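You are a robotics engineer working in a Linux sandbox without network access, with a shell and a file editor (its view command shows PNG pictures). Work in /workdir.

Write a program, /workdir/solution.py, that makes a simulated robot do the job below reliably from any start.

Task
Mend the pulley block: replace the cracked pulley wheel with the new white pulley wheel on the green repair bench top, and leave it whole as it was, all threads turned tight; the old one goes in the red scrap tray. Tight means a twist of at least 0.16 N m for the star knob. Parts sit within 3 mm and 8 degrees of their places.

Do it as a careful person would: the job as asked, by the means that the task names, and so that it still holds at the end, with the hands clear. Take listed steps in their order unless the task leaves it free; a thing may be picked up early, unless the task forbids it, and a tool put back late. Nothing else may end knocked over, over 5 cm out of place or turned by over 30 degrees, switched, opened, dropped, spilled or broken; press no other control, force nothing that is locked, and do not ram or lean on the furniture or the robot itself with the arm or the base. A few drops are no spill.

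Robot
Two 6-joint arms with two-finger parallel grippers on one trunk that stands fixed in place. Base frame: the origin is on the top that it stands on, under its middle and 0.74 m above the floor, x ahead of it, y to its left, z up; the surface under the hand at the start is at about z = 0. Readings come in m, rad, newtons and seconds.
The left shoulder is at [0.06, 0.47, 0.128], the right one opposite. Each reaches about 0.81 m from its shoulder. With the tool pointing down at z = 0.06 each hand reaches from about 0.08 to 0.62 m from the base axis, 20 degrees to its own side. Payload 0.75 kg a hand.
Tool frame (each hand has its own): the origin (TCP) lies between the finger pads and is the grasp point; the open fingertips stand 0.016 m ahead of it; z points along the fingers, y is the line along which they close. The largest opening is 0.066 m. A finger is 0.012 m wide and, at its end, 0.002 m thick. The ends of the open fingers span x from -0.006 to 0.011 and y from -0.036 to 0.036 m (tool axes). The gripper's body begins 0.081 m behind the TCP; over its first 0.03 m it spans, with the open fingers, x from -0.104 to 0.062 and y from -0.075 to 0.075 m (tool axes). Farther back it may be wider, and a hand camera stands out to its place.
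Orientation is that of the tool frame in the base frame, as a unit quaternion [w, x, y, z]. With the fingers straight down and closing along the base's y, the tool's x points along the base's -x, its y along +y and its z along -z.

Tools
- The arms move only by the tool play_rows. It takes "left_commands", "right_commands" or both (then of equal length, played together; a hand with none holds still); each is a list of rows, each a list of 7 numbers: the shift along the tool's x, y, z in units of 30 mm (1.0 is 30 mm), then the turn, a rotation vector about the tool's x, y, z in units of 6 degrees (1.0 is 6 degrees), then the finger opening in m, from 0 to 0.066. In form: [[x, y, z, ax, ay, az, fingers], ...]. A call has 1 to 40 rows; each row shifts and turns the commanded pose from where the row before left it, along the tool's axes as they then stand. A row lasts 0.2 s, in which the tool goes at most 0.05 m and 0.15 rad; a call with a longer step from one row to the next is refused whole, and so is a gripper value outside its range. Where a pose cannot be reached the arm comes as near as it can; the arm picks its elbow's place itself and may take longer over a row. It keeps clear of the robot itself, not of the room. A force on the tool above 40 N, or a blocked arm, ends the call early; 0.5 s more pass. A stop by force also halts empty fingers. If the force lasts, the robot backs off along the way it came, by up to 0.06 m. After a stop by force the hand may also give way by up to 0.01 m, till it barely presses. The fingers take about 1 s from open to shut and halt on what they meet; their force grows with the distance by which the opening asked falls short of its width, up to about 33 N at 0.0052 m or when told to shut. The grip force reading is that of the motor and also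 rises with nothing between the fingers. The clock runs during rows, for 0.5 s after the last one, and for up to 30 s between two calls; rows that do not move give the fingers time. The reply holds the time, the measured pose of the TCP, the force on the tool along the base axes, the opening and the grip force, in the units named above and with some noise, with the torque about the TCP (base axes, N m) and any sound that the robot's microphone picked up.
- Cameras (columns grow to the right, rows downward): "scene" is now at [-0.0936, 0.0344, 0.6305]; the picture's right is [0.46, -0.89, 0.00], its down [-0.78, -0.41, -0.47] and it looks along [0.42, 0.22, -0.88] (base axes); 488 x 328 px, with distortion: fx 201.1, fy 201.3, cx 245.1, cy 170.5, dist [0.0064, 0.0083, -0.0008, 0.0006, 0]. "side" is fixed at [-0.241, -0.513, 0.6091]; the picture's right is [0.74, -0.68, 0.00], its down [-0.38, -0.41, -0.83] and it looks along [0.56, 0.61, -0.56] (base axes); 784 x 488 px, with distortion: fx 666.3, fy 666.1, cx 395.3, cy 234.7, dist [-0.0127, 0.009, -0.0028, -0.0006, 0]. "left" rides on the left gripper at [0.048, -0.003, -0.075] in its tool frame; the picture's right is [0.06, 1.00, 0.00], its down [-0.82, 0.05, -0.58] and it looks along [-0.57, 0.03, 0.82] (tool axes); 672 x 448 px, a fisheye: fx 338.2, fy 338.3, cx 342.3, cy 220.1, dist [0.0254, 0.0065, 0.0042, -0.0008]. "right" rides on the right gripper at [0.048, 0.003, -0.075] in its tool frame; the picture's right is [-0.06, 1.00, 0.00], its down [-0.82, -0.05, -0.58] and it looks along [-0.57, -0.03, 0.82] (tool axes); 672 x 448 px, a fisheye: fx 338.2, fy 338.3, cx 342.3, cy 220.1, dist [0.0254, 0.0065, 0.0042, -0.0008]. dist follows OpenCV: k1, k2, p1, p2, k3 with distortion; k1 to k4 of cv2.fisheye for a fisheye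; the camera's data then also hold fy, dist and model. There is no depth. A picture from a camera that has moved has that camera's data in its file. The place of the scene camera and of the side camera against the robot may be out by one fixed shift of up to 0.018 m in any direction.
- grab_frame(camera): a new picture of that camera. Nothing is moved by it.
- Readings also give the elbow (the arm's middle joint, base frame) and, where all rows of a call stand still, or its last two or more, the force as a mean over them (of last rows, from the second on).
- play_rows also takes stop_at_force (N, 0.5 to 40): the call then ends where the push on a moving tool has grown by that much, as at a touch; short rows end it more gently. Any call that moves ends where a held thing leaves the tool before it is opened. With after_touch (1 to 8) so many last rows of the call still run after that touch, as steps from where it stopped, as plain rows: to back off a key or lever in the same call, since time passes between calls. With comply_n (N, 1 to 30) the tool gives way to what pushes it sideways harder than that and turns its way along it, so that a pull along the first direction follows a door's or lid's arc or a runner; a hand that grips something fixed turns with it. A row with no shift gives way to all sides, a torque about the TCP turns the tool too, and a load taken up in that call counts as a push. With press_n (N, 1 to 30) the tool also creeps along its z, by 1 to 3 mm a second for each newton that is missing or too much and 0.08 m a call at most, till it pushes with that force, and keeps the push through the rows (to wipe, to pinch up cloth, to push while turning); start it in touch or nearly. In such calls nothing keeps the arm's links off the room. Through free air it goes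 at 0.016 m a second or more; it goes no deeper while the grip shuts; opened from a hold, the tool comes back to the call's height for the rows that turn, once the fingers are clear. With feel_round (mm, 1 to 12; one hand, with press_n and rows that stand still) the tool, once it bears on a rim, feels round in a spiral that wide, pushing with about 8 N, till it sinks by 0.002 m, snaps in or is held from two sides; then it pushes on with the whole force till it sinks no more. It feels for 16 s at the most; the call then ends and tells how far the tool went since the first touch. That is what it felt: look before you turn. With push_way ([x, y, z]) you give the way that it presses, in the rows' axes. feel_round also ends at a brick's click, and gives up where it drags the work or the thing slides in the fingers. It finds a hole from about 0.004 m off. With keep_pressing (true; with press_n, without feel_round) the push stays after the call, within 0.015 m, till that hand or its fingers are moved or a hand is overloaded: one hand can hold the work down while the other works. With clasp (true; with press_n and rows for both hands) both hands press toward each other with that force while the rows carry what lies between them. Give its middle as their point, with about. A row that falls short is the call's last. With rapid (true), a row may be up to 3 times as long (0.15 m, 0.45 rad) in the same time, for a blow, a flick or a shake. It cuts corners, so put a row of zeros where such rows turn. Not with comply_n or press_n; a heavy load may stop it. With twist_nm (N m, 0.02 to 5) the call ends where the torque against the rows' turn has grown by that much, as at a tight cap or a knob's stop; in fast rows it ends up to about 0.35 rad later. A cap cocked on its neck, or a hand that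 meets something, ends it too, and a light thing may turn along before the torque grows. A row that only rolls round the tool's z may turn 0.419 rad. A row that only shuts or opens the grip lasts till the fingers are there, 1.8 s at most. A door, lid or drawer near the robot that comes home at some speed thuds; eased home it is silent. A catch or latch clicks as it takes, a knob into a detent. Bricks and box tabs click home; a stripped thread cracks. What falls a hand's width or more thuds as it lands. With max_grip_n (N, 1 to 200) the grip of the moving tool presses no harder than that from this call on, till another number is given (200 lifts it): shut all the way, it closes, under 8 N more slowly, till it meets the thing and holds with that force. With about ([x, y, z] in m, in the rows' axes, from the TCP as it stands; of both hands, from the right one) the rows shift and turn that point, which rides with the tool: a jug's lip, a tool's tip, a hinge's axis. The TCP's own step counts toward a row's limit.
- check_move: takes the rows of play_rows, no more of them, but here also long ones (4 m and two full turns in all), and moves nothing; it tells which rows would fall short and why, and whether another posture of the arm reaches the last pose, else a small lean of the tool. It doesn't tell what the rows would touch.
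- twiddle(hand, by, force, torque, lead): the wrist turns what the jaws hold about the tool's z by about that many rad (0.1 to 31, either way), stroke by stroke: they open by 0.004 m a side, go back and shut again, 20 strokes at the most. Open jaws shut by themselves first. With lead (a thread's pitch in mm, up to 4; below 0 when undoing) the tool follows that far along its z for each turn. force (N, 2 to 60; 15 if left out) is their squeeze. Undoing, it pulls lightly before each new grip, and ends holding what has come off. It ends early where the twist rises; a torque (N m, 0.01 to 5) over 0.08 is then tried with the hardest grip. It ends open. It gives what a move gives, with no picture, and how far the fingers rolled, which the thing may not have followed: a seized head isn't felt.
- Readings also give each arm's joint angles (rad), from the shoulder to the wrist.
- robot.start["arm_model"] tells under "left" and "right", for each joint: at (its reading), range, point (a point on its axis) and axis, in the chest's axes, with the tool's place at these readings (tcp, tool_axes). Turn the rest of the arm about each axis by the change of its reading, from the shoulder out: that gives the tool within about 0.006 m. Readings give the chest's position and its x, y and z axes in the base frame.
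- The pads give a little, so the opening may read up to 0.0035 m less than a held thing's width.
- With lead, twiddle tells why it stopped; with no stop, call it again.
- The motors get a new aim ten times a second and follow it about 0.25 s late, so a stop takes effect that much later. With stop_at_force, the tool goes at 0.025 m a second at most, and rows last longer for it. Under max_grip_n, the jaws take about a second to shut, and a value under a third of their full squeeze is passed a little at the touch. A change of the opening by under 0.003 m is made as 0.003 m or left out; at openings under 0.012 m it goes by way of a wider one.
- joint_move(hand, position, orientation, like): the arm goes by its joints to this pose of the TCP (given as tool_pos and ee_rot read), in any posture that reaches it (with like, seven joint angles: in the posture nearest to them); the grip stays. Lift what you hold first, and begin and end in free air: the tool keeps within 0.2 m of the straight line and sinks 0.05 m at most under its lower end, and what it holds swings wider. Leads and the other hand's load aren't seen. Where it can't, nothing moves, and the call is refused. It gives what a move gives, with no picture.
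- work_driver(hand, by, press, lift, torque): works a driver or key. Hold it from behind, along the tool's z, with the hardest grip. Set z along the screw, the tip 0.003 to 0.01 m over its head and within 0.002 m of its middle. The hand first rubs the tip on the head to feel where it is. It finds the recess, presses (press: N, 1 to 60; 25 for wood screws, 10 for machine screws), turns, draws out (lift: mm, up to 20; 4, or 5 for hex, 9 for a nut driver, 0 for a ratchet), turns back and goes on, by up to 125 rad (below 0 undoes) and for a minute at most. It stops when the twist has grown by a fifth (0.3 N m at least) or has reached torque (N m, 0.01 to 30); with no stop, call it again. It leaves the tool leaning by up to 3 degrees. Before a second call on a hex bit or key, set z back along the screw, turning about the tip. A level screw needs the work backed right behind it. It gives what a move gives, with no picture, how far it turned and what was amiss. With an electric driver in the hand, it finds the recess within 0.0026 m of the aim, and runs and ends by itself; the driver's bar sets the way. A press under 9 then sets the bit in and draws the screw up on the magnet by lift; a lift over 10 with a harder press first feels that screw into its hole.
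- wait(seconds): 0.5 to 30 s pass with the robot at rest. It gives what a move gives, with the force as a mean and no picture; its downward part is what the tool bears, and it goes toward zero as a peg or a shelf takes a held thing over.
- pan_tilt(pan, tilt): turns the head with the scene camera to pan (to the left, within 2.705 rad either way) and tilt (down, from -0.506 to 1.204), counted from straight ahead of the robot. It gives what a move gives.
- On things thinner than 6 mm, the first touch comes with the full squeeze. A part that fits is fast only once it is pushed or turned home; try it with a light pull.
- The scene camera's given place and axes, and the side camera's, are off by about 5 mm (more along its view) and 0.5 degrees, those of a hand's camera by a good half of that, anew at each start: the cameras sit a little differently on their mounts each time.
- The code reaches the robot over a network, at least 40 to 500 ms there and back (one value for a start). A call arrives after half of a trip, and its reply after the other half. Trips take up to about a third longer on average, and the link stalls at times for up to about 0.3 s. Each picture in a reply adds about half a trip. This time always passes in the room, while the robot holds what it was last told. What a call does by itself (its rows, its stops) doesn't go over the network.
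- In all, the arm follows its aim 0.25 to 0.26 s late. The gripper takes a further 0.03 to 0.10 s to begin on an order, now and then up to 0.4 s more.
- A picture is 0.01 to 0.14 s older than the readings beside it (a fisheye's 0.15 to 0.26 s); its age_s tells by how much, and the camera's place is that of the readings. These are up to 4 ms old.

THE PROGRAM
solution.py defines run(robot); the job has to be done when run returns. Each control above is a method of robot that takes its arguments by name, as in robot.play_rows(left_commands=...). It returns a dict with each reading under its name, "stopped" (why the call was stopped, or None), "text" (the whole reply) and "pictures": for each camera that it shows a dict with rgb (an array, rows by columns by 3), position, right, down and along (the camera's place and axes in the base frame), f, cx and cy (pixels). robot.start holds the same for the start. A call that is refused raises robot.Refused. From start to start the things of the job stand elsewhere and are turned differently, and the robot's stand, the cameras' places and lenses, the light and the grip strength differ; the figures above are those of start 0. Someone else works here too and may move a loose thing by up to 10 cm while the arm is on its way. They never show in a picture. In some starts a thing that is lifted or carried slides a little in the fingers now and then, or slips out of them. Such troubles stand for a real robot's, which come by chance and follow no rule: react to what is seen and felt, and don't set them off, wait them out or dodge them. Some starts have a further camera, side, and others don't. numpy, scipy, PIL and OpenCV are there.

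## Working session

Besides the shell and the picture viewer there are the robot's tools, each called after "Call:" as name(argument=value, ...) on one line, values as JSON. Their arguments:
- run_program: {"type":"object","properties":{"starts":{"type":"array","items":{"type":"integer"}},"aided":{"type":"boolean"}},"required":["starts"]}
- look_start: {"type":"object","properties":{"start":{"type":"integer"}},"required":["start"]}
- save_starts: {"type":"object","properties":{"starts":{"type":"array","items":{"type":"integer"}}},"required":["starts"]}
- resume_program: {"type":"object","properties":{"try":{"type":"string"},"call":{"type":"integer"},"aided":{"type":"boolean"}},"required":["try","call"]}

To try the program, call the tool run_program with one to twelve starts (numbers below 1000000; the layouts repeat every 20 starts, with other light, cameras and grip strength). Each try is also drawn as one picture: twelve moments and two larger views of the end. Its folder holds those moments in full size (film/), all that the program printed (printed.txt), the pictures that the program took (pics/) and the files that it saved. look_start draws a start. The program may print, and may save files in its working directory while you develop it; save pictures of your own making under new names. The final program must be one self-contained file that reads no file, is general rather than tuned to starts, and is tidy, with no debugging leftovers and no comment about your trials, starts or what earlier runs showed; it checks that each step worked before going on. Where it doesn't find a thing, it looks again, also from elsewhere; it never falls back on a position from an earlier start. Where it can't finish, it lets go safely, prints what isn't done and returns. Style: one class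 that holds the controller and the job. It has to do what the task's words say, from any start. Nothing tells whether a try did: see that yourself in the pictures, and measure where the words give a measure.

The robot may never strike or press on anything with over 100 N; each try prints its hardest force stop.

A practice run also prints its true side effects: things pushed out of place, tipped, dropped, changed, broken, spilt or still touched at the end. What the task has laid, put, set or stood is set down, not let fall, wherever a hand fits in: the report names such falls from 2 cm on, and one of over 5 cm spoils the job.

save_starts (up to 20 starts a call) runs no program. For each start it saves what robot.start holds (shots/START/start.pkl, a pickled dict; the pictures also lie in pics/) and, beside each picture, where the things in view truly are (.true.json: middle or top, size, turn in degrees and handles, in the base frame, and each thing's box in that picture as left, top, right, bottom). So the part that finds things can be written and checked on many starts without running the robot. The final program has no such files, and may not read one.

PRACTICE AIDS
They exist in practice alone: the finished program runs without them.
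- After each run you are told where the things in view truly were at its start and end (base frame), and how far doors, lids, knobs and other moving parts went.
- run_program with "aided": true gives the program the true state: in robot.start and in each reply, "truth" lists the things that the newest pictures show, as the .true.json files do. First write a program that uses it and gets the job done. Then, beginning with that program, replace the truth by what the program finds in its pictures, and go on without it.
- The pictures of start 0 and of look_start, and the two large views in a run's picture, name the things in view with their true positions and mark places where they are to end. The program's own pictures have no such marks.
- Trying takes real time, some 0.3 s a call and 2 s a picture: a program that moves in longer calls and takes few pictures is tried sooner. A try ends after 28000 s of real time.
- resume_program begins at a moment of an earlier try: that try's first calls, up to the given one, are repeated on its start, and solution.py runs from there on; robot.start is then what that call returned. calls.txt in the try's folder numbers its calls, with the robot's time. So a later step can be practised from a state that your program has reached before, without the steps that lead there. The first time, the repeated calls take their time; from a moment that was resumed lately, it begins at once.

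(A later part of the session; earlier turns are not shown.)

```bash
cd /workdir && sed -n 520,1010p job.py
```

```text
    material, eye = MATERIALS[FACES[kind].material], view.camera[:3, 3]
    grid = np.mgrid[1:rows:3, 1:columns:3][::-1]
    view.rays = rays(view.pic, grid.reshape(2, -1).T) @ view.camera[:3, :3].T
    view.depth, who = cast(view.solids, eye, view.rays)
    cell = np.rint((eye + view.rays * view.depth[:, None])[:, :2] / MAP_CELL).astype(int) + len(bare) // 2
    alike = np.array([MATERIALS[s.material] in ALIKE[material] for s in view.solids])
    doubtful = np.where(who < 0, ~bare[tuple(cell.clip(0, len(bare) - 1).T)], alike[who]).reshape(grid.shape[1:])
    doubtful = cv2.dilate(cv2.resize(doubtful.astype(np.uint8), (columns, rows)), np.ones((7, 7))) > 0
    view.clues = np.where(looks_like(view.pic, material), ~doubtful, -1) * ~view.hidden
    return view


def likely_places(views, kind, centre, half):
    """The places near the centre where all views leave room for a blob of a part's colour and size, best first."""
    size, layers = FACES[kind].a, []
    cell, heights = 0.001 + size / 15, np.arange(0.004, 0.1, 0.006)
    grid = square_grid((*centre[:2], 0), half + size, cell)
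    for z in heights:
        clues = np.array([from_above(view.pic, view.camera, view.clues, grid + (0, 0, z)) for view in views])
        hull = clues.clip(0).mean(0) * (clues.min(0) > -0.5)
        near, wide = (cv2.GaussianBlur(hull, (0, 0), k * size / cell, borderType=0) for k in (0.7, 1.5))
        layers.append((near - wide) * (1 - z))
    best, height, places = np.max(layers, 0), heights[np.argmax(layers, 0)], []
    while len(places) < 3 and best.max() > 0.04:
        peak = np.unravel_index(best.argmax(), best.shape)
        places.append(grid[peak] + (0, 0, height[peak]))
        best[norm(grid - grid[peak], axis=-1) < size + 0.02] = 0
    return places


def climb(score, x, steps):
    """The best parameters that ever smaller steps along their axes lead to."""
    best = score(x)
    for scale in (1, 0.5, 0.25):
        for _ in range(10):
            start = best
            for move in np.vstack([np.diag(steps), -np.diag(steps)]) * scale:
                tried = score(x + move)
                if tried > best:
                    x, best = x + move, tried
            if best == start:
                break
    return x


def lying_pose(views, kind, place):
    """The pose, upright or not, in which a part's silhouettes fit the views best there, and how well they do."""
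    windows = []
    for view in views:
        eye, clues = view.camera[:3, 3], view.clues[1::3, 1::3].ravel()
        near = (norm(np.cross(view.rays, place - eye), axis=1) < 0.012 + 1.5 * FACES[kind].a) & (clues != 0)
        windows.append((eye, view.rays[near], view.depth[near], clues[near] > 0))

    def posed(x):
        return pose(place + x[:3], (0, 0, x[3])) @ pose(turn=(0, x[4], 0)) @ pose(turn=(x[5], 0, 0)) @ pose(-middle(kind))

    def overlap(x):
        body, both, either = placed(posed(x), BODIES[kind]), 0, 60
        for eye, ways, depth, own in windows:
            distance, who = cast(body, eye, ways)
            shown = (who >= 0) & (distance < depth + 0.003)
            both, either = both + (shown & own).sum(), either + (shown | own).sum()
        return both / either

    def merit(x):
        support = 0.2 - cast(views[0].solids, (place + x[:3]) * [1, 1, 0] + [0, 0, 0.2], np.array([[0, 0, -1.0]]))[0][0]
        return overlap(x) - 10 * np.clip(abs(lowest(placed(posed(x), BODIES[kind])) - support) - 0.002, 0, 0.01)

    steps, fits = np.array([0.003, 0.003, 0.004, *[min(0.2, 0.005 / FACES[kind].a)] * 2, 0.2]), []
    for tilt in np.radians([0, 60, 90, 180] if kind == 'knob' else [0, 40, 90]):
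        start = max((np.array([0, 0, 0, yaw, 0, tilt]) for yaw in np.radians(np.arange(0, 360, 15))), key=overlap)
        fits.append(climb(overlap, start, steps))
    x = max(fits, key=merit)
    if kind != 'knob' and posed(x)[2, 2] < 0:
        x[5] += np.pi
    return posed(x), overlap(x)


def tops(solids):
    """Points on the upper faces of solids."""
    points = []
    for s in (s for s in solids if s.z1 > s.z0):
        halves = (s.a, s.b) if s.kind == 'box' else (s.a + s.b,) * 2
        x, y = np.meshgrid(*(np.linspace(-half, half, 3 + int(half / 0.003)) for half in halves))
        top = np.stack([x, y, 0 * x + s.z1], -1).reshape(-1, 3)
        points.append(apply(s.T, top[covers(s, top, 0.001)]))
    return np.vstack(points)


def hand_clearance(T, opening, points):
    """Least sideways distance of the hand from those points that reach higher than its fingertips."""
    x, y, z = apply(inv(T), points).T
    up = TIP + 0.006 - z
    fingers = opening / 2 + np.interp(up, [0.005, 0.03, 0.055], [0.002, 0.015, 0.042])
    boxes = ((0, -0.001 - 0.36 * up.clip(0, 0.1), 0.01 + 0.18 * up.clip(0, 0.1), fingers),
             (0.076, 0.02, 0.075, 0.025), (0.094, -0.104, 0.062, 0.075))
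    return min(np.hypot(np.maximum(back - x, x - front).clip(0), (abs(y) - side).clip(0))[up > foot].min(initial=1)
               for foot, back, front, side in boxes)


def part_clearance(T, kind, points):
    """Least sideways distance of a part from those points that reach higher than its foot."""
    x, y, z = apply(inv(T), points).T
    face = FACES[kind]
    if face.kind == 'box':
        return np.hypot((abs(x) - face.a).clip(0), (abs(y) - face.b).clip(0))[z > -0.006].min(initial=1)
    return np.hypot(x, y)[z > -0.006].min(initial=1) - face.a - face.b


def slack(part):
    """How far a held part can slide down before it leaves the fingers."""
    return max(FACES[part.kind].z1 + TIP - part.in_hand[2, 3], 0.004)


def finger_edges(width):
    """Points on the fingers' outline near the tips, and its directions, in the tool's frame."""
    points, tangents = [], []
    for s in (-1, 1):
        near, far = np.array([0.00948, s * width / 2, TIP]), np.array([-0.00086, s * width / 2, TIP])
        for start, way, sign, steps in ((near, (0.1728, 0.5245 * s, -1), s, np.linspace(0.003, 0.025, 12)),
                                        (near, far - near, -s, np.linspace(0.2, 0.8, 8)),
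                                        (far, (-0.361, 0.0998 * s, -1), -s, np.linspace(0.003, 0.03, 12))):
            points.append(start + steps[:, None] * way)
            tangents.append(np.tile(sign * np.array(way) / norm(way), (len(steps), 1)))
    return np.vstack(points), np.vstack(tangents)


class PulleyMender:
    # Calibration of an arm: joint offsets, camera mount, and the base's shift and turn against the block.
    SPREAD = np.array([0.03] * 6 + [0.003, 0.003, 0.005] + [0.004] * 3 + [0.03, 0.03, 0.004, 0.003, 0.003, 0.08])

    def __init__(self, robot):
        self.robot = robot
        self.arms = {name: self.make_arm(name) for name in ('left', 'right')}
        self.parts = {}
        self.clutter = np.zeros((0, 3))
        self.brownness = {-1: 0.0, 1: 0.0}
        self.plate_seen_by = None
        self.note(robot.start)
        for arm in self.arms.values():
            self.guess_command(arm)

    # ---- arms ----

    def make_arm(self, name):
        start = self.robot.start
        model, chest = start['arm_model'][name], np.array(start['chest position'])
        home = pose(model['tcp'] + chest)
        home[:3, :3] = Rotation.from_matrix(np.array(model['tool_axes']).T).as_matrix()
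        axes = np.array(model['axis'])[JOINTS]
        tool = self.read_pose(start, name)
        return SimpleNamespace(
            name=name, side=1 if name == 'left' else -1, roll_sign=np.sign(axes[5] @ home[:3, 2]),
            at=np.array(model['at'])[JOINTS], home=home,
            limits=np.array(model['range'])[JOINTS], axes=axes / norm(axes, axis=1)[:, None],
            pivots=np.array(model['point'])[JOINTS] + chest, opening=OPEN, held=None, hold=0.0,
            mount=inv(tool) @ camera_pose(start['pictures'][name]), base=np.eye(4), calibration=np.zeros(18),
            views=[], finger_views=[], lags=[[] for _ in JOINTS])

    @staticmethod
    def read_pose(reply, name):
        T = pose(reply[name + '_tool_pos'])
        T[:3, :3] = Rotation.from_quat(np.roll(reply[name + '_ee_rot'], -1)).as_matrix()
        return T

    def note(self, reply):
        """Takes in a reply's readings; the finely read tool position sharpens the coarsely read joints."""
        self.reply = reply
        for arm in self.arms.values():
            q = np.array(reply[arm.name + '_joint angles'])[JOINTS]
            T, J = self.forward(arm, q)
            weighted = J.T * np.array([1e8] * 3 + [2e6] * 3)
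            arm.q = q + solve(weighted @ J + 1e7 * np.eye(6), weighted @ gap(self.read_pose(reply, arm.name), T))
            arm.width = reply[arm.name + '_width']
        return reply

    @staticmethod
    def forward(arm, q):
        """Tool pose and Jacobian in the base frame, as the motors read them."""
        T, axes, pivots = np.eye(4), [], []
        for axis, pivot, angle in zip(arm.axes, arm.pivots, q - arm.at):
            axes.append(T[:3, :3] @ axis)
            pivots.append(apply(T, pivot))
            turn = pose(turn=axis * angle)
            turn[:3, 3] = pivot - turn[:3, :3] @ pivot
            T = T @ turn
        T = T @ arm.home
        return T, np.vstack([np.cross(axes, T[:3, 3] - pivots).T, np.transpose(axes)])

    def inverse(self, arm, T, q):
        """Joint readings for a tool pose in the base frame, or None if it is out of reach."""
        for _ in range(30):
            now, J = self.forward(arm, q)
            error = gap(T, now)
            if norm(error) < 1e-6:
                return q
            step = solve(J.T @ J + 1e-7 * np.eye(6), J.T @ error)
            q = np.clip(q + step * min(1, 0.4 / abs(step).max()), *arm.limits.T)
        return None

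    @staticmethod
    def base(arm, calibration=None):
        c = arm.calibration if calibration is None else calibration
        return pose(c[12:15], c[15:18]) @ arm.base

    def tool(self, arm, q=None, calibration=None):
        """True pose of the tool in the world."""
        c = arm.calibration if calibration is None else calibration
        return self.base(arm, c) @ self.forward(arm, (arm.q if q is None else q) + c[:6])[0]

    @staticmethod
    def mount(arm, calibration=None):
        c = arm.calibration if calibration is None else calibration
        return arm.mount @ pose(c[6:9], c[9:12])

    def joints_for(self, arm, T, near):
        offsets = arm.calibration[:6]
        q = self.inverse(arm, inv(self.base(arm)) @ T, near + offsets)
        return None if q is None else q - offsets

    def play(self, arm, commands, still=2, **options):
        """Takes the commanded pose through these base-frame poses, one row each; tells whether it got there."""
        commands = [arm.command, *commands]
        commands += commands[-1:] * still
        for first in range(0, len(commands) - 1, 40):
            path = commands[first:first + 41]
            steps = [twist(inv(A) @ B) for A, B in zip(path, path[1:])]
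            rows = [[*(step[:3] / 0.03), *(np.degrees(step[3:]) / 6), arm.opening] for step in steps]
            stopped = self.note(self.robot.play_rows(**{arm.name + '_commands': rows}, **options))['stopped']
            arm.command = path[-1]
            if stopped:
                self.guess_command(arm)
            if arm.held and arm.width < arm.hold - 0.005:
                raise RuntimeError(f'the {self.lose(arm).label} slipped out of the fingers')
            if stopped and 'twist_nm' in options:
                return False
            if stopped:
                raise RuntimeError(f'the {arm.name} arm was {stopped}')
        return True

    def force(self, arm):
        """How hard the tool is pushed up."""
        return self.reply[arm.name + '_force'][2]

    @staticmethod
    def leads(arm, T):
        """How far each joint's command has to lead it, falling and rising, as earlier moves near this pose show."""
        leads = LEADS.copy()
        for j, lags in enumerate(arm.lags):
            x = np.array([(*T[:2, 3], -1, 0), (*T[:2, 3], 1, 0), *lags[-80:]])
            alike = 1 + np.exp(-(norm(x[:, None, :2] - x[:, :2], axis=2) / 0.25) ** 2)
            alike *= 1 + 0.5 * np.outer(x[:, 2], x[:, 2])
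            leads[:, j] += alike[:2, 2:] @ solve(alike[2:, 2:] + 0.5 * np.eye(len(x) - 2), x[2:, 3])
        return leads

    def guess_command(self, arm):
        """The commanded pose is not told at the start or after a stop; the next few moves correct this guess."""
        arm.command, arm.doubt = self.forward(arm, arm.q + self.leads(arm, self.tool(arm)).mean(0))[0], 3

    def reach(self, arm, T, near):
        q = self.joints_for(arm, T, near)
        if q is None:
            raise RuntimeError(f'a place is out of reach of the {arm.name} arm')
        return q

    def poised(self, arm, T):
        """The command that holds the tool at a pose, with each joint in the middle of its friction."""
        return self.forward(arm, self.reach(arm, T, arm.q) + self.leads(arm, T).mean(0))[0]

    def move(self, arm, *goals, step=0.025, learn=True, still=2):
        """Moves the true tool pose along straight lines, each joint's command leading it by its friction."""
        start, leads, commands = self.tool(arm), self.leads(arm, goals[-1]), []
        q, anchor, aim, run = arm.q, arm.q, arm.q + leads.mean(0), np.zeros(6)
        for goal in goals:
            change = gap(goal, start)
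            count = int(np.ceil(max(norm(change[:3]) / step, norm(change[3:]) / 0.11, 1e-6)))
            for share in np.arange(1, count + 1) / count:
                T = pose(turn=share * change[3:]) @ start
                T[:3, 3] = start[:3, 3] + share * change[:3]
                q = self.reach(arm, T, q)
                moving = abs(q - anchor) > np.array([0.4, 1.0, 1.0, 1.5, 1.0, 1.5]) * 1e-3
                run = np.where(moving, run * (run * (q - anchor) > 0) + q - anchor, run)
                anchor = np.where(moving, q, anchor)
                aim = np.where(moving, q + np.where(run > 0, leads[1], leads[0]), aim)
                commands.append(self.forward(arm, aim)[0])
            start = goal
        self.play(arm, commands, still)
        lag = aim - arm.q
        if abs(lag - lag.clip(*leads)).max() > 0.04:
            arm.doubt = 3
        if learn and self.force(arm) < 7 and arm.doubt:
            due = np.where(abs(run) > 0.015, np.where(run > 0, leads[1], leads[0]), lag.clip(*leads))
            arm.command, arm.doubt = self.forward(arm, aim + (due - lag) * arm.doubt / 3)[0], arm.doubt - 1
        elif learn and self.force(arm) < 7:
            for j in np.flatnonzero(abs(run) > 0.0025):
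                arm.lags[j].append((*start[:2, 3], np.sign(run[j]), lag[j] - LEADS[int(run[j] > 0), j]))
        return gap(start, self.tool(arm))

    def settle(self, arm, goal, sideways, height):
        """Repeats a move until the tool stands at the goal, to within about these distances."""
        for slack in np.linspace(1, 1.7, 9):
            error = gap(goal, self.tool(arm)) / slack
            if norm(error[:2]) < sideways and abs(error[2]) < height and norm(error[3:]) < 0.006 + 6 * sideways:
                break
            self.move(arm, goal, still=1)

    def grip(self, arm, opening, **options):
        arm.opening = opening
        self.play(arm, [self.poised(arm, self.tool(arm))], still=1, **options)
        return arm.width

    # ---- seeing ----

    def snap(self, arm):
        return balanced(self.robot.grab_frame(camera=arm.name)['pictures'][arm.name])

    def look(self, arm, part):
        """A new picture from a hand, with its camera's pose, what the fingers hide, and the solids around a part."""
        pic, camera = self.snap(arm), self.camera(arm)
        hidden = self.finger_mask(arm, pic)
        if arm.held and arm.held is not part:
            load = placed(self.where(arm.held), SHAPES[arm.held.kind])
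            hidden |= shadow(pic, camera, [grown(s, 0.002) for s in load])
        return viewed(pic, camera, hidden, self.solids([part]))

    def camera(self, arm):
        return self.tool(arm) @ self.mount(arm)

    def finger_mask(self, arm, pic):
        """The pixels that the fingers cover."""
        mask = np.zeros(pic['rgb'].shape[:2], np.uint8)
        for s in (-1, 1):
            rim = [(0.0181, 0.09, -0.034), (0.0138, 0.0131, -0.009), (0.0095, 0, TIP), (-0.0009, 0, TIP),
                   (-0.0189, 0.005, -0.034), (-0.04, 0.008, -0.08), (-0.04, 0.09, -0.08)]
            rim = np.array(rim) * [1, s, 1] + [0, s * arm.width / 2, 0]
            rim = np.vstack([np.linspace(a, b, 8) for a, b in zip(rim, np.roll(rim, -1, 0))])
            cv2.fillPoly(mask, [project(pic, apply(inv(self.mount(arm)), rim)).astype(np.int32)], 1)
        return cv2.dilate(mask, np.ones((9, 9))) > 0

    def see_fingers(self, arm, pic):
        """Measures how the camera sits on the hand from the outline of the empty fingers."""
        points, tangents = finger_edges(arm.width)
        x, prior = arm.calibration[6:12], np.diag(self.SPREAD[6:12] ** -2)
        for reach in (25, 15, 10, 6, 4):
            pixels, normal = normals(pic, arm.mount @ pose(x[:3], x[3:]), points, tangents)
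            offsets = np.arange(-reach - 4, reach + 4.01, 0.5)
            colours = profiles(pic, pixels, normal, offsets)
            rise = gaussian_filter1d(np.log(colours.mean(2) + 10), 2, axis=1, order=1) * np.exp(-(offsets / reach) ** 2)
            offset, good = refine_edge(colours, offsets, rise[:, 8:-8].argmax(1) + 8)
            edges = SimpleNamespace(pixels=(pixels + offset[:, None] * normal)[good], normal=normal[good])
            x, information, r = robust_step(
                lambda v: misfit(pic, arm.mount @ pose(v[:3], v[3:]), points[good], edges), x, prior, reach / 6)
        if (abs(r) < 0.6).sum() > 0.7 * len(points):
            arm.finger_views.append((x, information))
            self.calibrate(arm)

    def solids(self, without=()):
        """The model of everything known, in the world."""
        return CRADLE + [s for part in self.parts.values() if not part.lost and not any(part is p for p in without)
                         for s in placed(self.where(part), SHAPES[part.kind])]

    def where(self, part):
        for arm in self.arms.values():
            if arm.held is part:
                return self.tool(arm) @ part.in_hand
        return part.T

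    @staticmethod
    def coarse_turn(pic, camera, solids, hidden, span):
        """Turns the camera so that the model's colours fall best on the picture's."""
        rows, columns = hidden.shape
        grid = np.mgrid[2:columns:7, 2:rows:7]
        D = rays(pic, grid.reshape(2, -1).T)
        who = cast(solids, camera[:3, 3], D @ camera[:3, :3].T)[1]
        near = cv2.dilate((who >= 0).reshape(grid.shape[1:]).astype(np.uint8), np.ones((5, 5))).ravel() > 0
        material, D = np.array([s.material for s in solids] + [0])[who][near], D[near]
        tints = cv2.GaussianBlur(tint(pic['rgb']), (0, 0), 1.5)
        alike = np.exp(-0.5 * (((tints[:, :, None] - TINTS) / [0.25, 0.18, 0.25]) ** 2).sum(-1))
        alike[hidden] = 0.35
        alike = np.pad(alike, ((1, 1), (1, 1), (0, 0)), constant_values=0.35)
        best = np.zeros(3)
        for step, n in ((0.04, span), (0.0133, 2)):
            turns = best + np.mgrid[-n:n + 1, -n:n + 1, -min(n, 4):min(n, 4) + 1].reshape(3, -1).T * step
            pixels = project(pic, np.einsum('nj,gjk->gnk', D, Rotation.from_rotvec(turns).as_matrix()))
            column, row = np.moveaxis((np.rint(pixels).astype(int) + 1).clip(0, [columns + 1, rows + 1]), -1, 0)
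            best = turns[alike[row, column, material].mean(1).argmax()]
        return camera @ pose(turn=best)

    def see_block(self, arm, pic):
        """Locates the hand's camera against the block and adds that view to the arm's calibration."""
        camera, hidden = self.camera(arm), self.finger_mask(arm, pic)
        solids = self.solids(without=[part for part in self.parts.values() if not part.seated])
        wanted = [i for i, s in enumerate(solids) if MATERIALS[s.material] in ('lime', 'cradle')]
        rough = len(arm.views) < 3
        if rough:
            camera = self.coarse_turn(pic, camera, solids, hidden, 4 if arm.views else 7)
        prior = np.diag(np.repeat([0.02, 0.1] if rough else [0.003, 0.015], 3) ** -2)
        x = np.zeros(6)
        for reach in (12, 8, 5, 3, 3) if rough else (6, 3, 3):
            edges = match_edges(pic, camera @ pose(x[:3], x[3:]), solids, wanted, reach, hidden)
            if edges is None or len(edges.points) < 40:
                return False
            x, information, r = robust_step(
                lambda v: misfit(pic, camera @ pose(v[:3], v[3:]), edges.points, edges), x, prior, 0.2 * reach)
        if (abs(r) < 1).sum() < 0.6 * edges.tried:
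            return False
        covariance = inv(information + 1e-2 * prior) + np.diag(np.repeat([0.0003, 0.002], 3) ** 2)
        arm.views.append((arm.q, camera @ pose(x[:3], x[3:]), np.linalg.cholesky(inv(covariance)).T))
        self.calibrate(arm)
        return True

    def calibrate(self, arm):
        def residuals(c):
            mount = self.mount(arm, c)
            return np.concatenate([root @ twist(inv(seen) @ self.tool(arm, q, c) @ mount)
                                   for q, seen, root in arm.views] + [c / self.SPREAD])

        for _ in range(2):
            r, J = jacobian(residuals, arm.calibration)
            information, slope = J.T @ J, J.T @ r
            for x, finger_information in arm.finger_views[-3:]:
                information[6:12, 6:12] += finger_information
                slope[6:12] += finger_information @ (arm.calibration[6:12] - x)
            arm.calibration = arm.calibration - solve(information, slope)

    def see_wheels(self, arm, pic):
        """Notes how brown the block's two wheels are; the cracked one is not white."""
        view = viewed(pic, self.camera(arm), self.finger_mask(arm, pic), self.solids())
        for end in (-1, 1):
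            self.brownness[end] += coloured(view, 'brown', 0.025, (0, end * AXLE_Y, 0.045)).sum()

    def see_plate(self, arm):
        """Measures where the axle under the hand stands, as the block has some play in its cradle."""
        plate = self.parts['plate']
        view, axle = self.look(arm, plate), pose((0, np.sign(self.tool(arm)[1, 3]) * AXLE_Y, 0))
        solids = placed(inv(axle), SHAPES['plate'])
        poses = poses_about(axle, [0.002, 0.002, 0, 0, 0, 0], [0.0004] * 6)
        scores = edge_scores(view, [s for s in solids if norm(s.T[:2, 3]) < 0.01], axle, poses)
        T, share = fit_rims(view, solids, poses[scores.argmax()], np.array([0.001, 0.001, 0, 0, 0, 0.005]))
        plate.T = T @ inv(axle) if share > 0.46 else pose()
        self.plate_seen_by = arm
        return view

    def see_held(self, arm):
        """Measures how the held part sits between the fingers."""
        part = arm.held
        view, solids, T = self.look(arm, part), SHAPES[part.kind], raised(self.where(part), -slack(part) / 2)
        spans = [0.012, 0, 0.005 + slack(part) / 2, 0, 0, 0]
        spread = [0.003, 0.0004, 0.002, 0, 0.005, 0.03 * (part.kind in YAW_SEARCH)]
        found, share = best_pose(view, solids, T, spans, [0.0005] * 6, spread)
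        if share < 0.8:
            spans[4], spread[4] = 0.42, 0.05
            tilted, more = best_pose(view, solids, T, spans, [0.0007] * 3 + [0.06] * 3, spread)
            tilt = abs(twist(inv(T) @ tilted)[4])
            if more > share + 0.1 + 0.3 * tilt and (part.kind != 'knob' or tilt > 0.08):
                found, share = tilted, more
        if share > 0.45:
            part.in_hand = inv(self.tool(arm)) @ found
        return view

    def fit_part(self, view, part, T, reach=0.004):
        """The upright pose near T that fits a part best, and the share of its edges that show there."""
        (span, step), view.solids = YAW_SEARCH.get(part.kind, (0, 1)), self.solids([part])
        return best_pose(view, SHAPES[part.kind], T, [reach, reach, 0, 0, 0, span], [0.0008] * 5 + [step],
                         [0.002, 0.002, 0.0005, 0, 0, span])

    def locate(self, arm, part, half=0.05):
        """Looks for a part where it is thought to be, then on the bench round about; tells whether it was found."""
        view = self.look(arm, part)
        T, share = self.fit_part(view, part, part.T)
        if not part.seated:
            others, tray = tops(view.solids), self.parts['tray']
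            for score, guess in sightings(view.pic, view.camera, view.hidden, FACES[part.kind], part.T[:2, 3], half):
                if part is not tray and covers(FACES['tray'], apply(inv(tray.T), guess[:3, 3])):
                    guess = raised(guess, TRAY_FLOOR)
                if score > 0.35 and part_clearance(guess, part.kind, others[others[:, 2] > 0.006]) > -0.004:
                    T, share = max((T, share), self.fit_part(view, part, guess, 0.003 + 0.05 * FACES[part.kind].a),
                                   key=lambda fit: fit[1])
        if share > 0.4:
            part.T, part.lost = T, False
            self.clutter = self.clutter[~covers(FACES[part.kind], apply(inv(T), self.clutter), 0.025)]
        return share > 0.4

    def is_seated(self, view, part):
        """Whether a part shows in its seat. A spacer's edges are too like those of the wheel under it to tell."""
        T, share = self.fit_part(view, part, self.resting(part), 0.002)
        if part.kind == 'spacer':
            share = coloured(view, 'brass', 0.008, raised(T, 0.008)[:3, 3]).sum() / 15
        part.T, part.seated, part.lost = (T, True, False) if share > 0.4 else (part.T, False, True)
        return part.seated
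```

```bash
cd /workdir && sed -n 1010,1400p job.py
```

```text
    def is_bare(self, view, part, T):
        """Whether the bench is bare where the held part is to go; what stands there is noted as clutter."""
        grid = square_grid((0, 0, 0), 0.105, 0.003).reshape(-1, 3)
        points, eye = apply(T, grid[covers(FACES[part.kind], grid, 0.014)]), view.camera[:3, 3]
        ways = (points - eye) / norm(points - eye, axis=1)[:, None]
        pixels = project(view.pic, apply(inv(view.camera), points))
        behind = cast([grown(s, 0.003) for s in self.solids()], eye, ways)[1] >= 0
        seen = inside(pixels, view.hidden) & ~behind
        column, row = pixels[seen].astype(int).T
        strange = points[seen][~looks_like(view.pic, 'bench')[row, column]]
        if len(strange) < 10:
            return True
        self.clutter = np.vstack([self.clutter, strange + [0, 0, 0.03]])
        return False

    # ---- the bench ----

    def add_part(self, name, kind, T, seated=True):
        """A part has a pose, a seat in the block and, if it is a knob, some turn of its thread engaged."""
        self.parts[name] = SimpleNamespace(kind=kind, label=name if isinstance(name, str) else kind, T=T, seat=T,
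                                           seated=seated, lost=False, in_hand=None, spot=None, thread=THREAD)

    def survey(self):
        """Finds the block, the tray, the new wheel and the free bench with the scene camera."""
        self.parts = {}
        self.add_part('plate', 'plate', pose())
        self.add_part('cover', 'cover', pose((0, 0, 0.054), (0, 0, np.pi / 2)))
        for end in (-1, 1):
            for kind, z in (('wheel', 0.028), ('spacer', 0.046), ('washer', 0.062), ('knob', 0.071)):
                self.add_part((kind, end), kind, pose((0, end * AXLE_Y, z), (0, 0, np.pi / 2)))
        self.call_on(None)
        for pan, tilt in ((0, 1.0), (0.4, 0.8), (-0.4, 0.8)):
            view = self.overview(pan, tilt, pose())
            (score, cover), (tray_score, tray), (wheel_score, wheel) = (
                sightings(view.pic, view.camera, view.hidden, FACES[kind], (0.25, 0), 0.42, floor)[0]
                for kind, floor in (('cover', 0.054), ('tray', 0), ('wheel', 0)))
            block, share = best_pose(view, self.solids(), pose((*cover[:2, 3], 0), (0, 0, heading(cover) - np.pi / 2)),
                                     [0.016, 0.012, 0, 0, 0, 0.2], [0.002] * 5 + [0.02], [0.003, 0.003, 0, 0, 0, 0.03])
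            if min(score + 0.15, tray_score, wheel_score) > 0.85 and share > 0.3:
                break
        else:
            raise RuntimeError('the block, the tray and the new wheel were not all seen')
        self.world = inv(block)
        for arm in self.arms.values():
            arm.base = self.world
        self.add_part('tray', 'tray', self.world @ tray, False)
        self.add_part('new wheel', 'wheel', self.world @ wheel, False)
        self.map_bench(view.pic, self.world @ view.camera)

    def overview(self, pan, tilt, base):
        """A picture from the head, with its camera's pose for this pose of the base."""
        self.note(self.robot.pan_tilt(pan=pan, tilt=tilt))
        pic = balanced(self.robot.grab_frame(camera='scene')['pictures']['scene'])
        return viewed(pic, base @ camera_pose(pic), np.zeros(pic['rgb'].shape[:2], bool), [])

    def map_bench(self, pic, camera):
        """Notes where the bench is bare, and takes all else that is not a part for a steep heap."""
        grid = square_grid((0, 0, 0), MAP_HALF, MAP_CELL)
        green = from_above(pic, camera, 2.0 * looks_like(pic, 'bench') - 1, grid)
        ways = (grid - camera[:3, 3]).reshape(-1, 3)
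        known = cast(self.solids(), camera[:3, 3], ways / norm(ways, axis=1)[:, None])[1].reshape(green.shape) >= 0
        strange = (green < 0) & (distance_transform_edt(~known) > 4)
        strange = cv2.morphologyEx(strange.astype(np.uint8), cv2.MORPH_OPEN, np.ones((2, 2))) > 0
        depth = distance_transform_edt(strange) * MAP_CELL
        heaps = (grid + (0.015 + 2.7 * depth)[..., None] * [0, 0, 1])[strange & (depth < 0.1)]
        base = self.base(self.arms['left'])
        columns = [solid('cyl', 0.05, 0, 0, 0.2, 'black', (*at[:2], 0))
                   for at in [self.robot.start['chest position']] + [arm.pivots[0] for arm in self.arms.values()]]
        self.clutter = np.vstack([heaps, tops(placed(base, columns))])
        self.bare = (green != 0) & ~strange
        self.spots = grid[::2, ::2][distance_transform_edt(self.bare)[::2, ::2] * MAP_CELL > 0.035]

    def obstacles(self, without=()):
        held = [arm.held for arm in self.arms.values()]
        return np.vstack([self.clutter, tops(self.solids(without=[*without, *held]))])

    def stretch(self, arm, T):
        """Distance from the shoulder to the wrist with the tool at this pose."""
        return norm(apply(T, np.array([0, 0, -0.2])) - apply(self.base(arm), arm.pivots[1]))

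    def drawn_in(self, arm, T, stretch):
        """This pose, or the nearest one on its level that stretches the arm no farther than that."""
        way = (apply(self.base(arm), arm.pivots[0]) - T[:3, 3]) * [1, 1, 0]
        while self.stretch(arm, T) > stretch:
            T = pose(0.002 * way / norm(way)) @ T
        return T

    def posture(self, arm, T):
        """Joint readings that reach a pose comfortably, or None."""
        if self.stretch(arm, T) > 0.588:
            return None
        x, y = (apply(inv(self.base(arm)), T[:3, 3]) - arm.pivots[0])[:2]
        seed = arm.at.copy()
        seed[0] += np.arctan2(y, x) - np.arctan2(*(arm.home[:3, 3] - arm.pivots[0])[1::-1])
        spin = heading(self.base(arm) @ self.forward(arm, seed)[0]) - heading(T)
        seed[5] = (seed[5] + arm.roll_sign * spin + np.pi) % (2 * np.pi) - np.pi
        q = self.joints_for(arm, T, seed)
        return q if q is not None and abs(q[5]) < 2.2 else None

    def clearance(self, arm, T, points):
        if not arm.held:
            return hand_clearance(T, arm.opening, points)
        sunk = raised(stood_up(T @ arm.held.in_hand, arm.held.kind), 0.005 - slack(arm.held))
        return min(hand_clearance(T, arm.width, points), part_clearance(sunk, arm.held.kind, points))

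    def travel(self, arm, goal):
        """Takes the hand, pointing down, over all that stands in the way to the goal."""
        start, q, points = self.tool(arm), self.posture(arm, goal), self.obstacles()
        if q is None:
            raise RuntimeError(f'a place is out of reach of the {arm.name} arm')
        spin = q[0] - arm.q[0] - arm.roll_sign * (q[5] - arm.q[5])
        spin += (heading(goal) - heading(start) - spin + np.pi) % (2 * np.pi) - np.pi
        way = goal[:3, 3] - start[:3, 3]
        count = int(np.ceil(max(norm(way[:2]) / 0.022, abs(spin) / 0.11, 1)))
        path = []
        for share in np.arange(count + 1) / count:
            T = downward(start[:3, 3] + share * way, heading(start) + share * spin)
            T[2, 3] = max(T[2, 3], TIP + 0.04)
            while T[2, 3] < 0.14 and self.clearance(arm, raised(T, -0.005), points) < 0.012:
                T[2, 3] += 0.005
            path.append(T)
        heights = maximum_filter1d([T[2, 3] for T in path], 3)
        self.move(arm, *(self.drawn_in(arm, raised(T, z - T[2, 3]), 0.598) for T, z in zip(path, heights)), goal)

    def rest(self, arm):
        """Takes an arm out of the way, to its own side."""
        place = apply(self.base(arm), arm.pivots[0] * [1, 1, 0] + [0.2, -0.08 * arm.side, 0.2])
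        if norm(self.tool(arm)[:3, 3] - place) > 0.03:
            self.travel(arm, downward(place, heading(self.base(arm)) - arm.side * np.pi / 4))

    def call_on(self, arm):
        for other in self.arms.values():
            if other is not arm:
                self.rest(other)

    def learn_arm(self, arm):
        """Calibrates an arm from views of the block."""
        self.call_on(arm)
        self.see_fingers(arm, balanced(self.robot.start['pictures'][arm.name]))
        s, along = arm.side, -arm.side * np.pi / 2
        views = [((0, 0.09, 0.18), 0), ((-0.09, 0.03, 0.15), 1.57), ((0, 0.16, 0.1), 0), ((0.03, 0.09, 0.15), -0.6),
                 ((0, 0, 0.135), 0), ((-0.05, 0.1, 0.2), 0.6), ((-0.03, 0.14, 0.14), 0.3), ((0.02, 0.05, 0.18), -0.3)]
        for (x, y, z), turn in views:
            self.travel(arm, self.drawn_in(arm, downward((x, s * y, z), along + s * turn), 0.57))
            pic = self.snap(arm)
            self.see_fingers(arm, pic)
            if self.see_block(arm, pic):
                self.see_wheels(arm, pic)
            if len(arm.views) >= 5 and arm.finger_views:
                return
        raise RuntimeError(f'the {arm.name} hand did not get a good sight of the block')

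    def grasps(self, arm, kind, T):
        """The hand's reachable poses on a part that stands at T, the best first."""
        grip, options = GRIPS[kind], []
        points = self.obstacles(without=[part for part in self.parts.values() if part.T is T])
        for turn in np.arange(0, 2 * np.pi - 0.01, grip.symmetry):
            G = T @ pose(turn=(0, 0, turn)) @ grip.tool
            q = self.posture(arm, raised(G, 0.04))
            if q is not None:
                options.append((min(hand_clearance(G, grip.opening, points), 0.02) - 0.003 * abs(q[5]), G))
        return [G for _, G in sorted(options, key=lambda option: -option[0])]

    def over_seat(self, arm, part):
        """The hand's pose on a part in its seat, with the fingers across the block."""
        seat = self.parts['plate'].T @ part.seat
        return downward(seat[:3, 3], heading(seat) - (arm.side + 1) * np.pi / 2) @ np.diag([-1.0, 1, -1, 1])

    def free_spot(self, part, arms):
        """A pose near the block where these arms can put a part down and take it again."""
        kept = [tops(placed(p.spot, SHAPES[p.kind])) for p in self.parts.values()
                if p.spot is not None and p is not part]
        gone = [p for p in self.parts.values() if p is part or p.seated and p.kind == 'knob' != part.kind]
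        points, grip = np.vstack([self.obstacles(without=gone), *kept]), GRIPS[part.kind]
        spans = np.array([norm((self.spots - apply(self.base(arm), arm.pivots[0]))[:, :2], axis=1) for arm in arms])
        order = norm(self.spots - (0 if part.spot is None else part.spot[:3, 3]), axis=1).argsort()
        spots = self.spots[order[((spans > 0.2) & (spans < 0.545))[:, order].all(0)]]
        turns = np.radians([-90, -45, 0, -135])
        for room, far in ((0.025, 0.26), (0.014, 0.28), (0.01, 0.5)):
            for spot in spots[norm(spots, axis=1) < far]:
                near = points[abs(points - spot)[:, :2].max(1) < 0.16]
                poses = [next((T for T in (pose(spot, (0, 0, arm.side * turn)) for turn in turns)
                               if part_clearance(T, part.kind, near) > 1.6 * room
                               and hand_clearance(T @ grip.tool, grip.opening, near) > room
                               and self.posture(arm, T @ grip.tool) is not None), None) for arm in arms]
                if all(T is not None for T in poses):
                    return poses[0]
        raise RuntimeError('there is no room on the bench')

    # ---- stray parts ----

    def search(self, part):
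        """Finds a part that is not where it was thought to be, and sees that it stands where it can be taken."""
        if part.lost and part.kind != 'tray' and norm((part.T - part.seat)[:2, 3]) < 0.03 and self.fell_home(part):
            return
        for _ in range(5):
            part.lost = True
            arm = self.find(part)
            if self.stands_free(arm, part):
                return
            self.pick_stray(arm, part)
            self.tip_out(arm)
        raise RuntimeError(f'the {part.label} does not come to stand on the bench')

    def nearer_arm(self, place):
        return min(self.arms.values(), key=lambda arm: self.stretch(arm, downward(place, 0)) - 0.1 * (arm is self.main))

    def look_round(self, part, place):
        """Views of a place from up to three sides."""
        arm, points, views = self.nearer_arm(place), self.obstacles(), []
        self.call_on(arm)
        arm.opening = arm.opening if arm.held else OPEN
        x, y, _ = place - apply(self.base(arm), arm.pivots[0])
        for turn in np.array([-1.2, 0, 1.2]) * np.sign(self.rolled(arm) or 1):
            for z in (0.125, 0.15, 0.19):
                T = self.drawn_in(arm, downward((*place[:2], z), np.arctan2(y, x) + turn) @ pose((0.045, 0, 0)), 0.58)
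                if self.posture(arm, T) is not None and self.clearance(arm, raised(T, -0.015), points) > 0.012:
                    self.travel(arm, T)
                    views.append(add_clues(self.look(arm, part), part.kind, self.bare))
                    break
        return views

    def lookouts(self, part):
        """Views in which to seek a part: from where it was, from the head, then from all round the block."""
        yield part.T[:3, 3], self.look_round(part, part.T[:3, 3]), 0.25
        self.call_on(None)
        view = self.overview(0, 1.1, self.world)
        view.solids = self.solids()
        yield np.array([0, 0, 1.0]), [add_clues(view, part.kind, self.bare)], 0.45
        for place in np.array([(0, 0, 0), (0.08, 0.2, 0), (-0.1, 0.2, 0), (-0.1, -0.15, 0), (0.08, -0.15, 0)]):
            yield place, self.look_round(part, place), 0.25

    def find(self, part):
        """Finds the pose, upright or not, in which a part lies; gives the arm that has looked at it."""
        for centre, views, half in self.lookouts(part):
            for place in likely_places(views, part.kind, centre, half) if views else []:
                arm, close = self.nearer_arm(place), views
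                if norm(place - centre * [1, 1, 0]) > 0.025 or len(views) < 2:
                    close = self.look_round(part, place)
                for place in likely_places(close, part.kind, place, 0.04)[:1] if len(close) > 1 else []:
                    T, overlap = lying_pose(close, part.kind, place)
                    if overlap > 0.5:
                        part.T = T
                        return arm
        raise RuntimeError(f'the {part.label} is nowhere to be seen')

    def stands_free(self, arm, part):
        """Whether a part that was found stands upright on the bench, with room for the hand."""
        T = stood_up(part.T, part.kind)
        if part.kind != 'tray':
            options = self.grasps(arm, part.kind, T)[:1]
            room = [hand_clearance(G, GRIPS[part.kind].opening, self.obstacles()) for G in options]
            if part.T[2, 2] < 0.9 or T[2, 3] > 0.007 or max(room, default=0) < 0.004:
                return False
        lying, part.T = part.T, raised(T, -T[2, 3])
        self.call_on(arm)
        if self.locate(arm, part, 0.01):
            return True
        if part.kind == 'tray':
            raise RuntimeError('the tray is not seen clearly')
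        part.T = lying
        return False

    def pick_stray(self, arm, part):
        """Takes a part however it lies, the hand leaning so that it can be stood up afterwards."""
        centre, axis = apply(part.T, middle(part.kind)), part.T[:3, 2]
        floor, points = max(stood_up(part.T, part.kind)[2, 3], 0), self.obstacles()
        points = points[norm((points - centre)[:, :2], axis=1) > 0.009]
        way, count = (part.T[:3, 0], 2) if part.kind == 'cover' else (axis, 4 if abs(axis[2]) < 0.94 else 12)
        opening, options = min(GRIPS[part.kind].opening + 0.004, OPEN), []
        for yaw in np.arctan2(way[1], way[0]) + np.arange(count) * 2 * np.pi / count:
            for lean in np.linspace(-LEAN, LEAN, 5):
                G = downward(centre, yaw) @ pose(turn=(0, lean, 0)) @ pose((-PAD_X, 0, -0.006))
                G = raised(G, max(floor + 0.002 - lowest(placed(G, FINGERTIPS)), 0))
                if self.posture(arm, G) is not None and self.posture(arm, raised(G, 0.05)) is not None:
                    askew = max(np.arccos(-axis @ G[:3, 2]), 0.8) + 0.2 * abs(lean) + abs(axis @ G[:3, 1])
                    options.append((min(hand_clearance(G, opening, points), 0.008) - 0.003 * askew, G))
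        if not options:
            raise RuntimeError(f'the {part.label} is out of reach')
        G = max(options, key=lambda option: option[0])[1]
        self.call_on(arm)
        arm.opening = opening
        self.travel(arm, raised(G, 0.05))
        self.lower_round(arm, part, G)
        if self.grip(arm, 0, max_grip_n=20) < 0.006:
            raise RuntimeError(f'the fingers did not close on the {part.label}')
        part.in_hand = inv(self.tool(arm)) @ part.T
        arm.held, arm.hold = part, min(arm.width, GRIPS[part.kind].width)
        self.move(arm, raised(G, 0.045), step=0.008)

    def tip_out(self, arm):
        """Puts a stray part down on open bench, as nearly upright as the hand can lean."""
        part, points = arm.held, self.obstacles()
        spans = norm((self.spots - apply(self.base(arm), arm.pivots[0]))[:, :2], axis=1)
        spots = self.spots[(spans > 0.25) & (spans < 0.47)]
        room = KDTree(points[:, :2]).query(spots[:, :2])[0]
        spot = spots[(room.clip(0, 0.13) - 0.1 * norm(spots, axis=1)).argmax()]
        options = []
        for yaw in np.arange(12) * np.pi / 6:
            G = downward(spot, yaw)
            axis = (G @ part.in_hand)[:3, 2]
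            hinge = np.cross(axis, (0, 0, 1)) + 1e-9
            G = pose(turn=hinge / norm(hinge) * min(np.arccos(axis[2].clip(-1, 1)), LEAN)) @ G
            body = placed(G @ part.in_hand, BODIES[part.kind])
            G = pose(spot - apply(body[0].T, middle(part.kind)) * [1, 1, 0]) @ G
            G = raised(G, -min(lowest(body), lowest(placed(G, FINGERTIPS)) - 0.002))
            q = self.posture(arm, G)
            if q is not None and self.posture(arm, raised(G, 0.05)) is not None:
                room = min(hand_clearance(G, OPEN, points),
                           part_clearance(stood_up(G @ part.in_hand, part.kind), part.kind, points))
                options.append((min(room, 0.03) - 0.003 * abs(q[5]), G))
        if not options:
            raise RuntimeError('there is no room on the bench')
        G = max(options, key=lambda option: option[0])[1]
        self.call_on(arm)
        self.travel(arm, raised(G, 0.05))
        self.move(arm, raised(G, 0.008), step=0.012)
        self.move(arm, G, step=0.004, learn=False)
        part.T, arm.held = pose(spot), None
        self.grip(arm, min(arm.width + 0.02, OPEN))
        self.move(arm, raised(G, 0.05), step=0.012)

    def fell_home(self, part):
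        """Whether a part that slipped over its axle is now on that axle."""
        view = self.visit(self.main, part)
        part.thread = 0.0
        return self.is_seated(view, part)

    # ---- handling ----

    def reaches(self, arm, part):
        if part.seated:
            return self.stretch(arm, downward(part.T[:3, 3] * [1, 1, 0] + [0, 0, 0.13], 0)) < 0.585
        return bool(self.grasps(arm, 'cracked' if part.kind == 'tray' else part.kind, part.T))

    def resting(self, part):
        """A part's pose on its axle; a knob stands as high as its thread is undone."""
        undone = THREAD - np.clip(part.thread, 0, THREAD) if part.kind == 'knob' else 0
        return raised(self.parts['plate'].T @ part.seat, undone * LEAD)

    def lose(self, arm):
        part = arm.held
        part.T, part.lost, arm.held = self.where(part), True, None
        self.plate_seen_by = None
        return part

    def lower_round(self, arm, part, G):
        """Brings the open fingers down round a part from just above it."""
        self.settle(arm, raised(G, FACES[part.kind].z1 + TIP + 0.01 - GRIPS[part.kind].tool[2, 3]), 0.0015, 0.004)
        self.move(arm, raised(G, 0.001), step=0.012)
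        self.settle(arm, G, 0.0012, 0.0011)
        if self.tool(arm)[2, 3] > G[2, 3] + 0.003:
            raise RuntimeError(f'the fingers did not get down round the {part.label}')

    def take(self, arm, part, G):
        self.lower_round(arm, part, G)
        self.close_on(arm, part)

    def close_on(self, arm, part):
        if abs(self.grip(arm, 0, max_grip_n=20) - GRIPS[part.kind].width) > 0.003:
            raise RuntimeError(f'the fingers did not close on the {part.label}')
        x, _, z = apply(inv(self.tool(arm)), part.T[:3, 3])
        part.in_hand, part.seated = pose((x, 0, z)) @ np.diag([-1.0, 1, -1, 1]), False
        arm.held, arm.hold = part, GRIPS[part.kind].width

    def let_go(self, arm, floor):
        """Opens the fingers and draws them up clear of the part, which stands at this height."""
        part = arm.held
        T = self.where(part)
        part.T, arm.held = pose((*T[:2, 3], floor), (0, 0, heading(T))), None
        self.play(arm, [self.poised(arm, self.tool(arm))], still=0)
        self.grip(arm, GRIPS[part.kind].opening)
        self.rise(arm, max(floor + FACES[part.kind].z1, AXLE_TOP if part.seated else 0.032))

    def rise(self, arm, top):
        """Lifts the fingertips, and what they hold, straight up to above this height."""
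        foot = self.where(arm.held)[2, 3] + 0.006 - slack(arm.held) if arm.held else self.tool(arm)[2, 3] - TIP
        if foot < top + 0.011:
            self.move(arm, raised(self.tool(arm), top + 0.012 - foot), step=0.006 if arm.held else 0.012)

    def hand_for(self, arm, T):
        """The tool's pose that brings the held part to T."""
        return T @ inv(arm.held.in_hand)

    def set_down(self, arm, T):
        """Lowers the held part until it stands at T."""
        goal = self.hand_for(arm, T)
        error = self.move(arm, raised(goal, 0.005), step=0.008, learn=False)[2]
        for depth in (0.0015, 0.003, 0.005):
            if error < -0.004:
```

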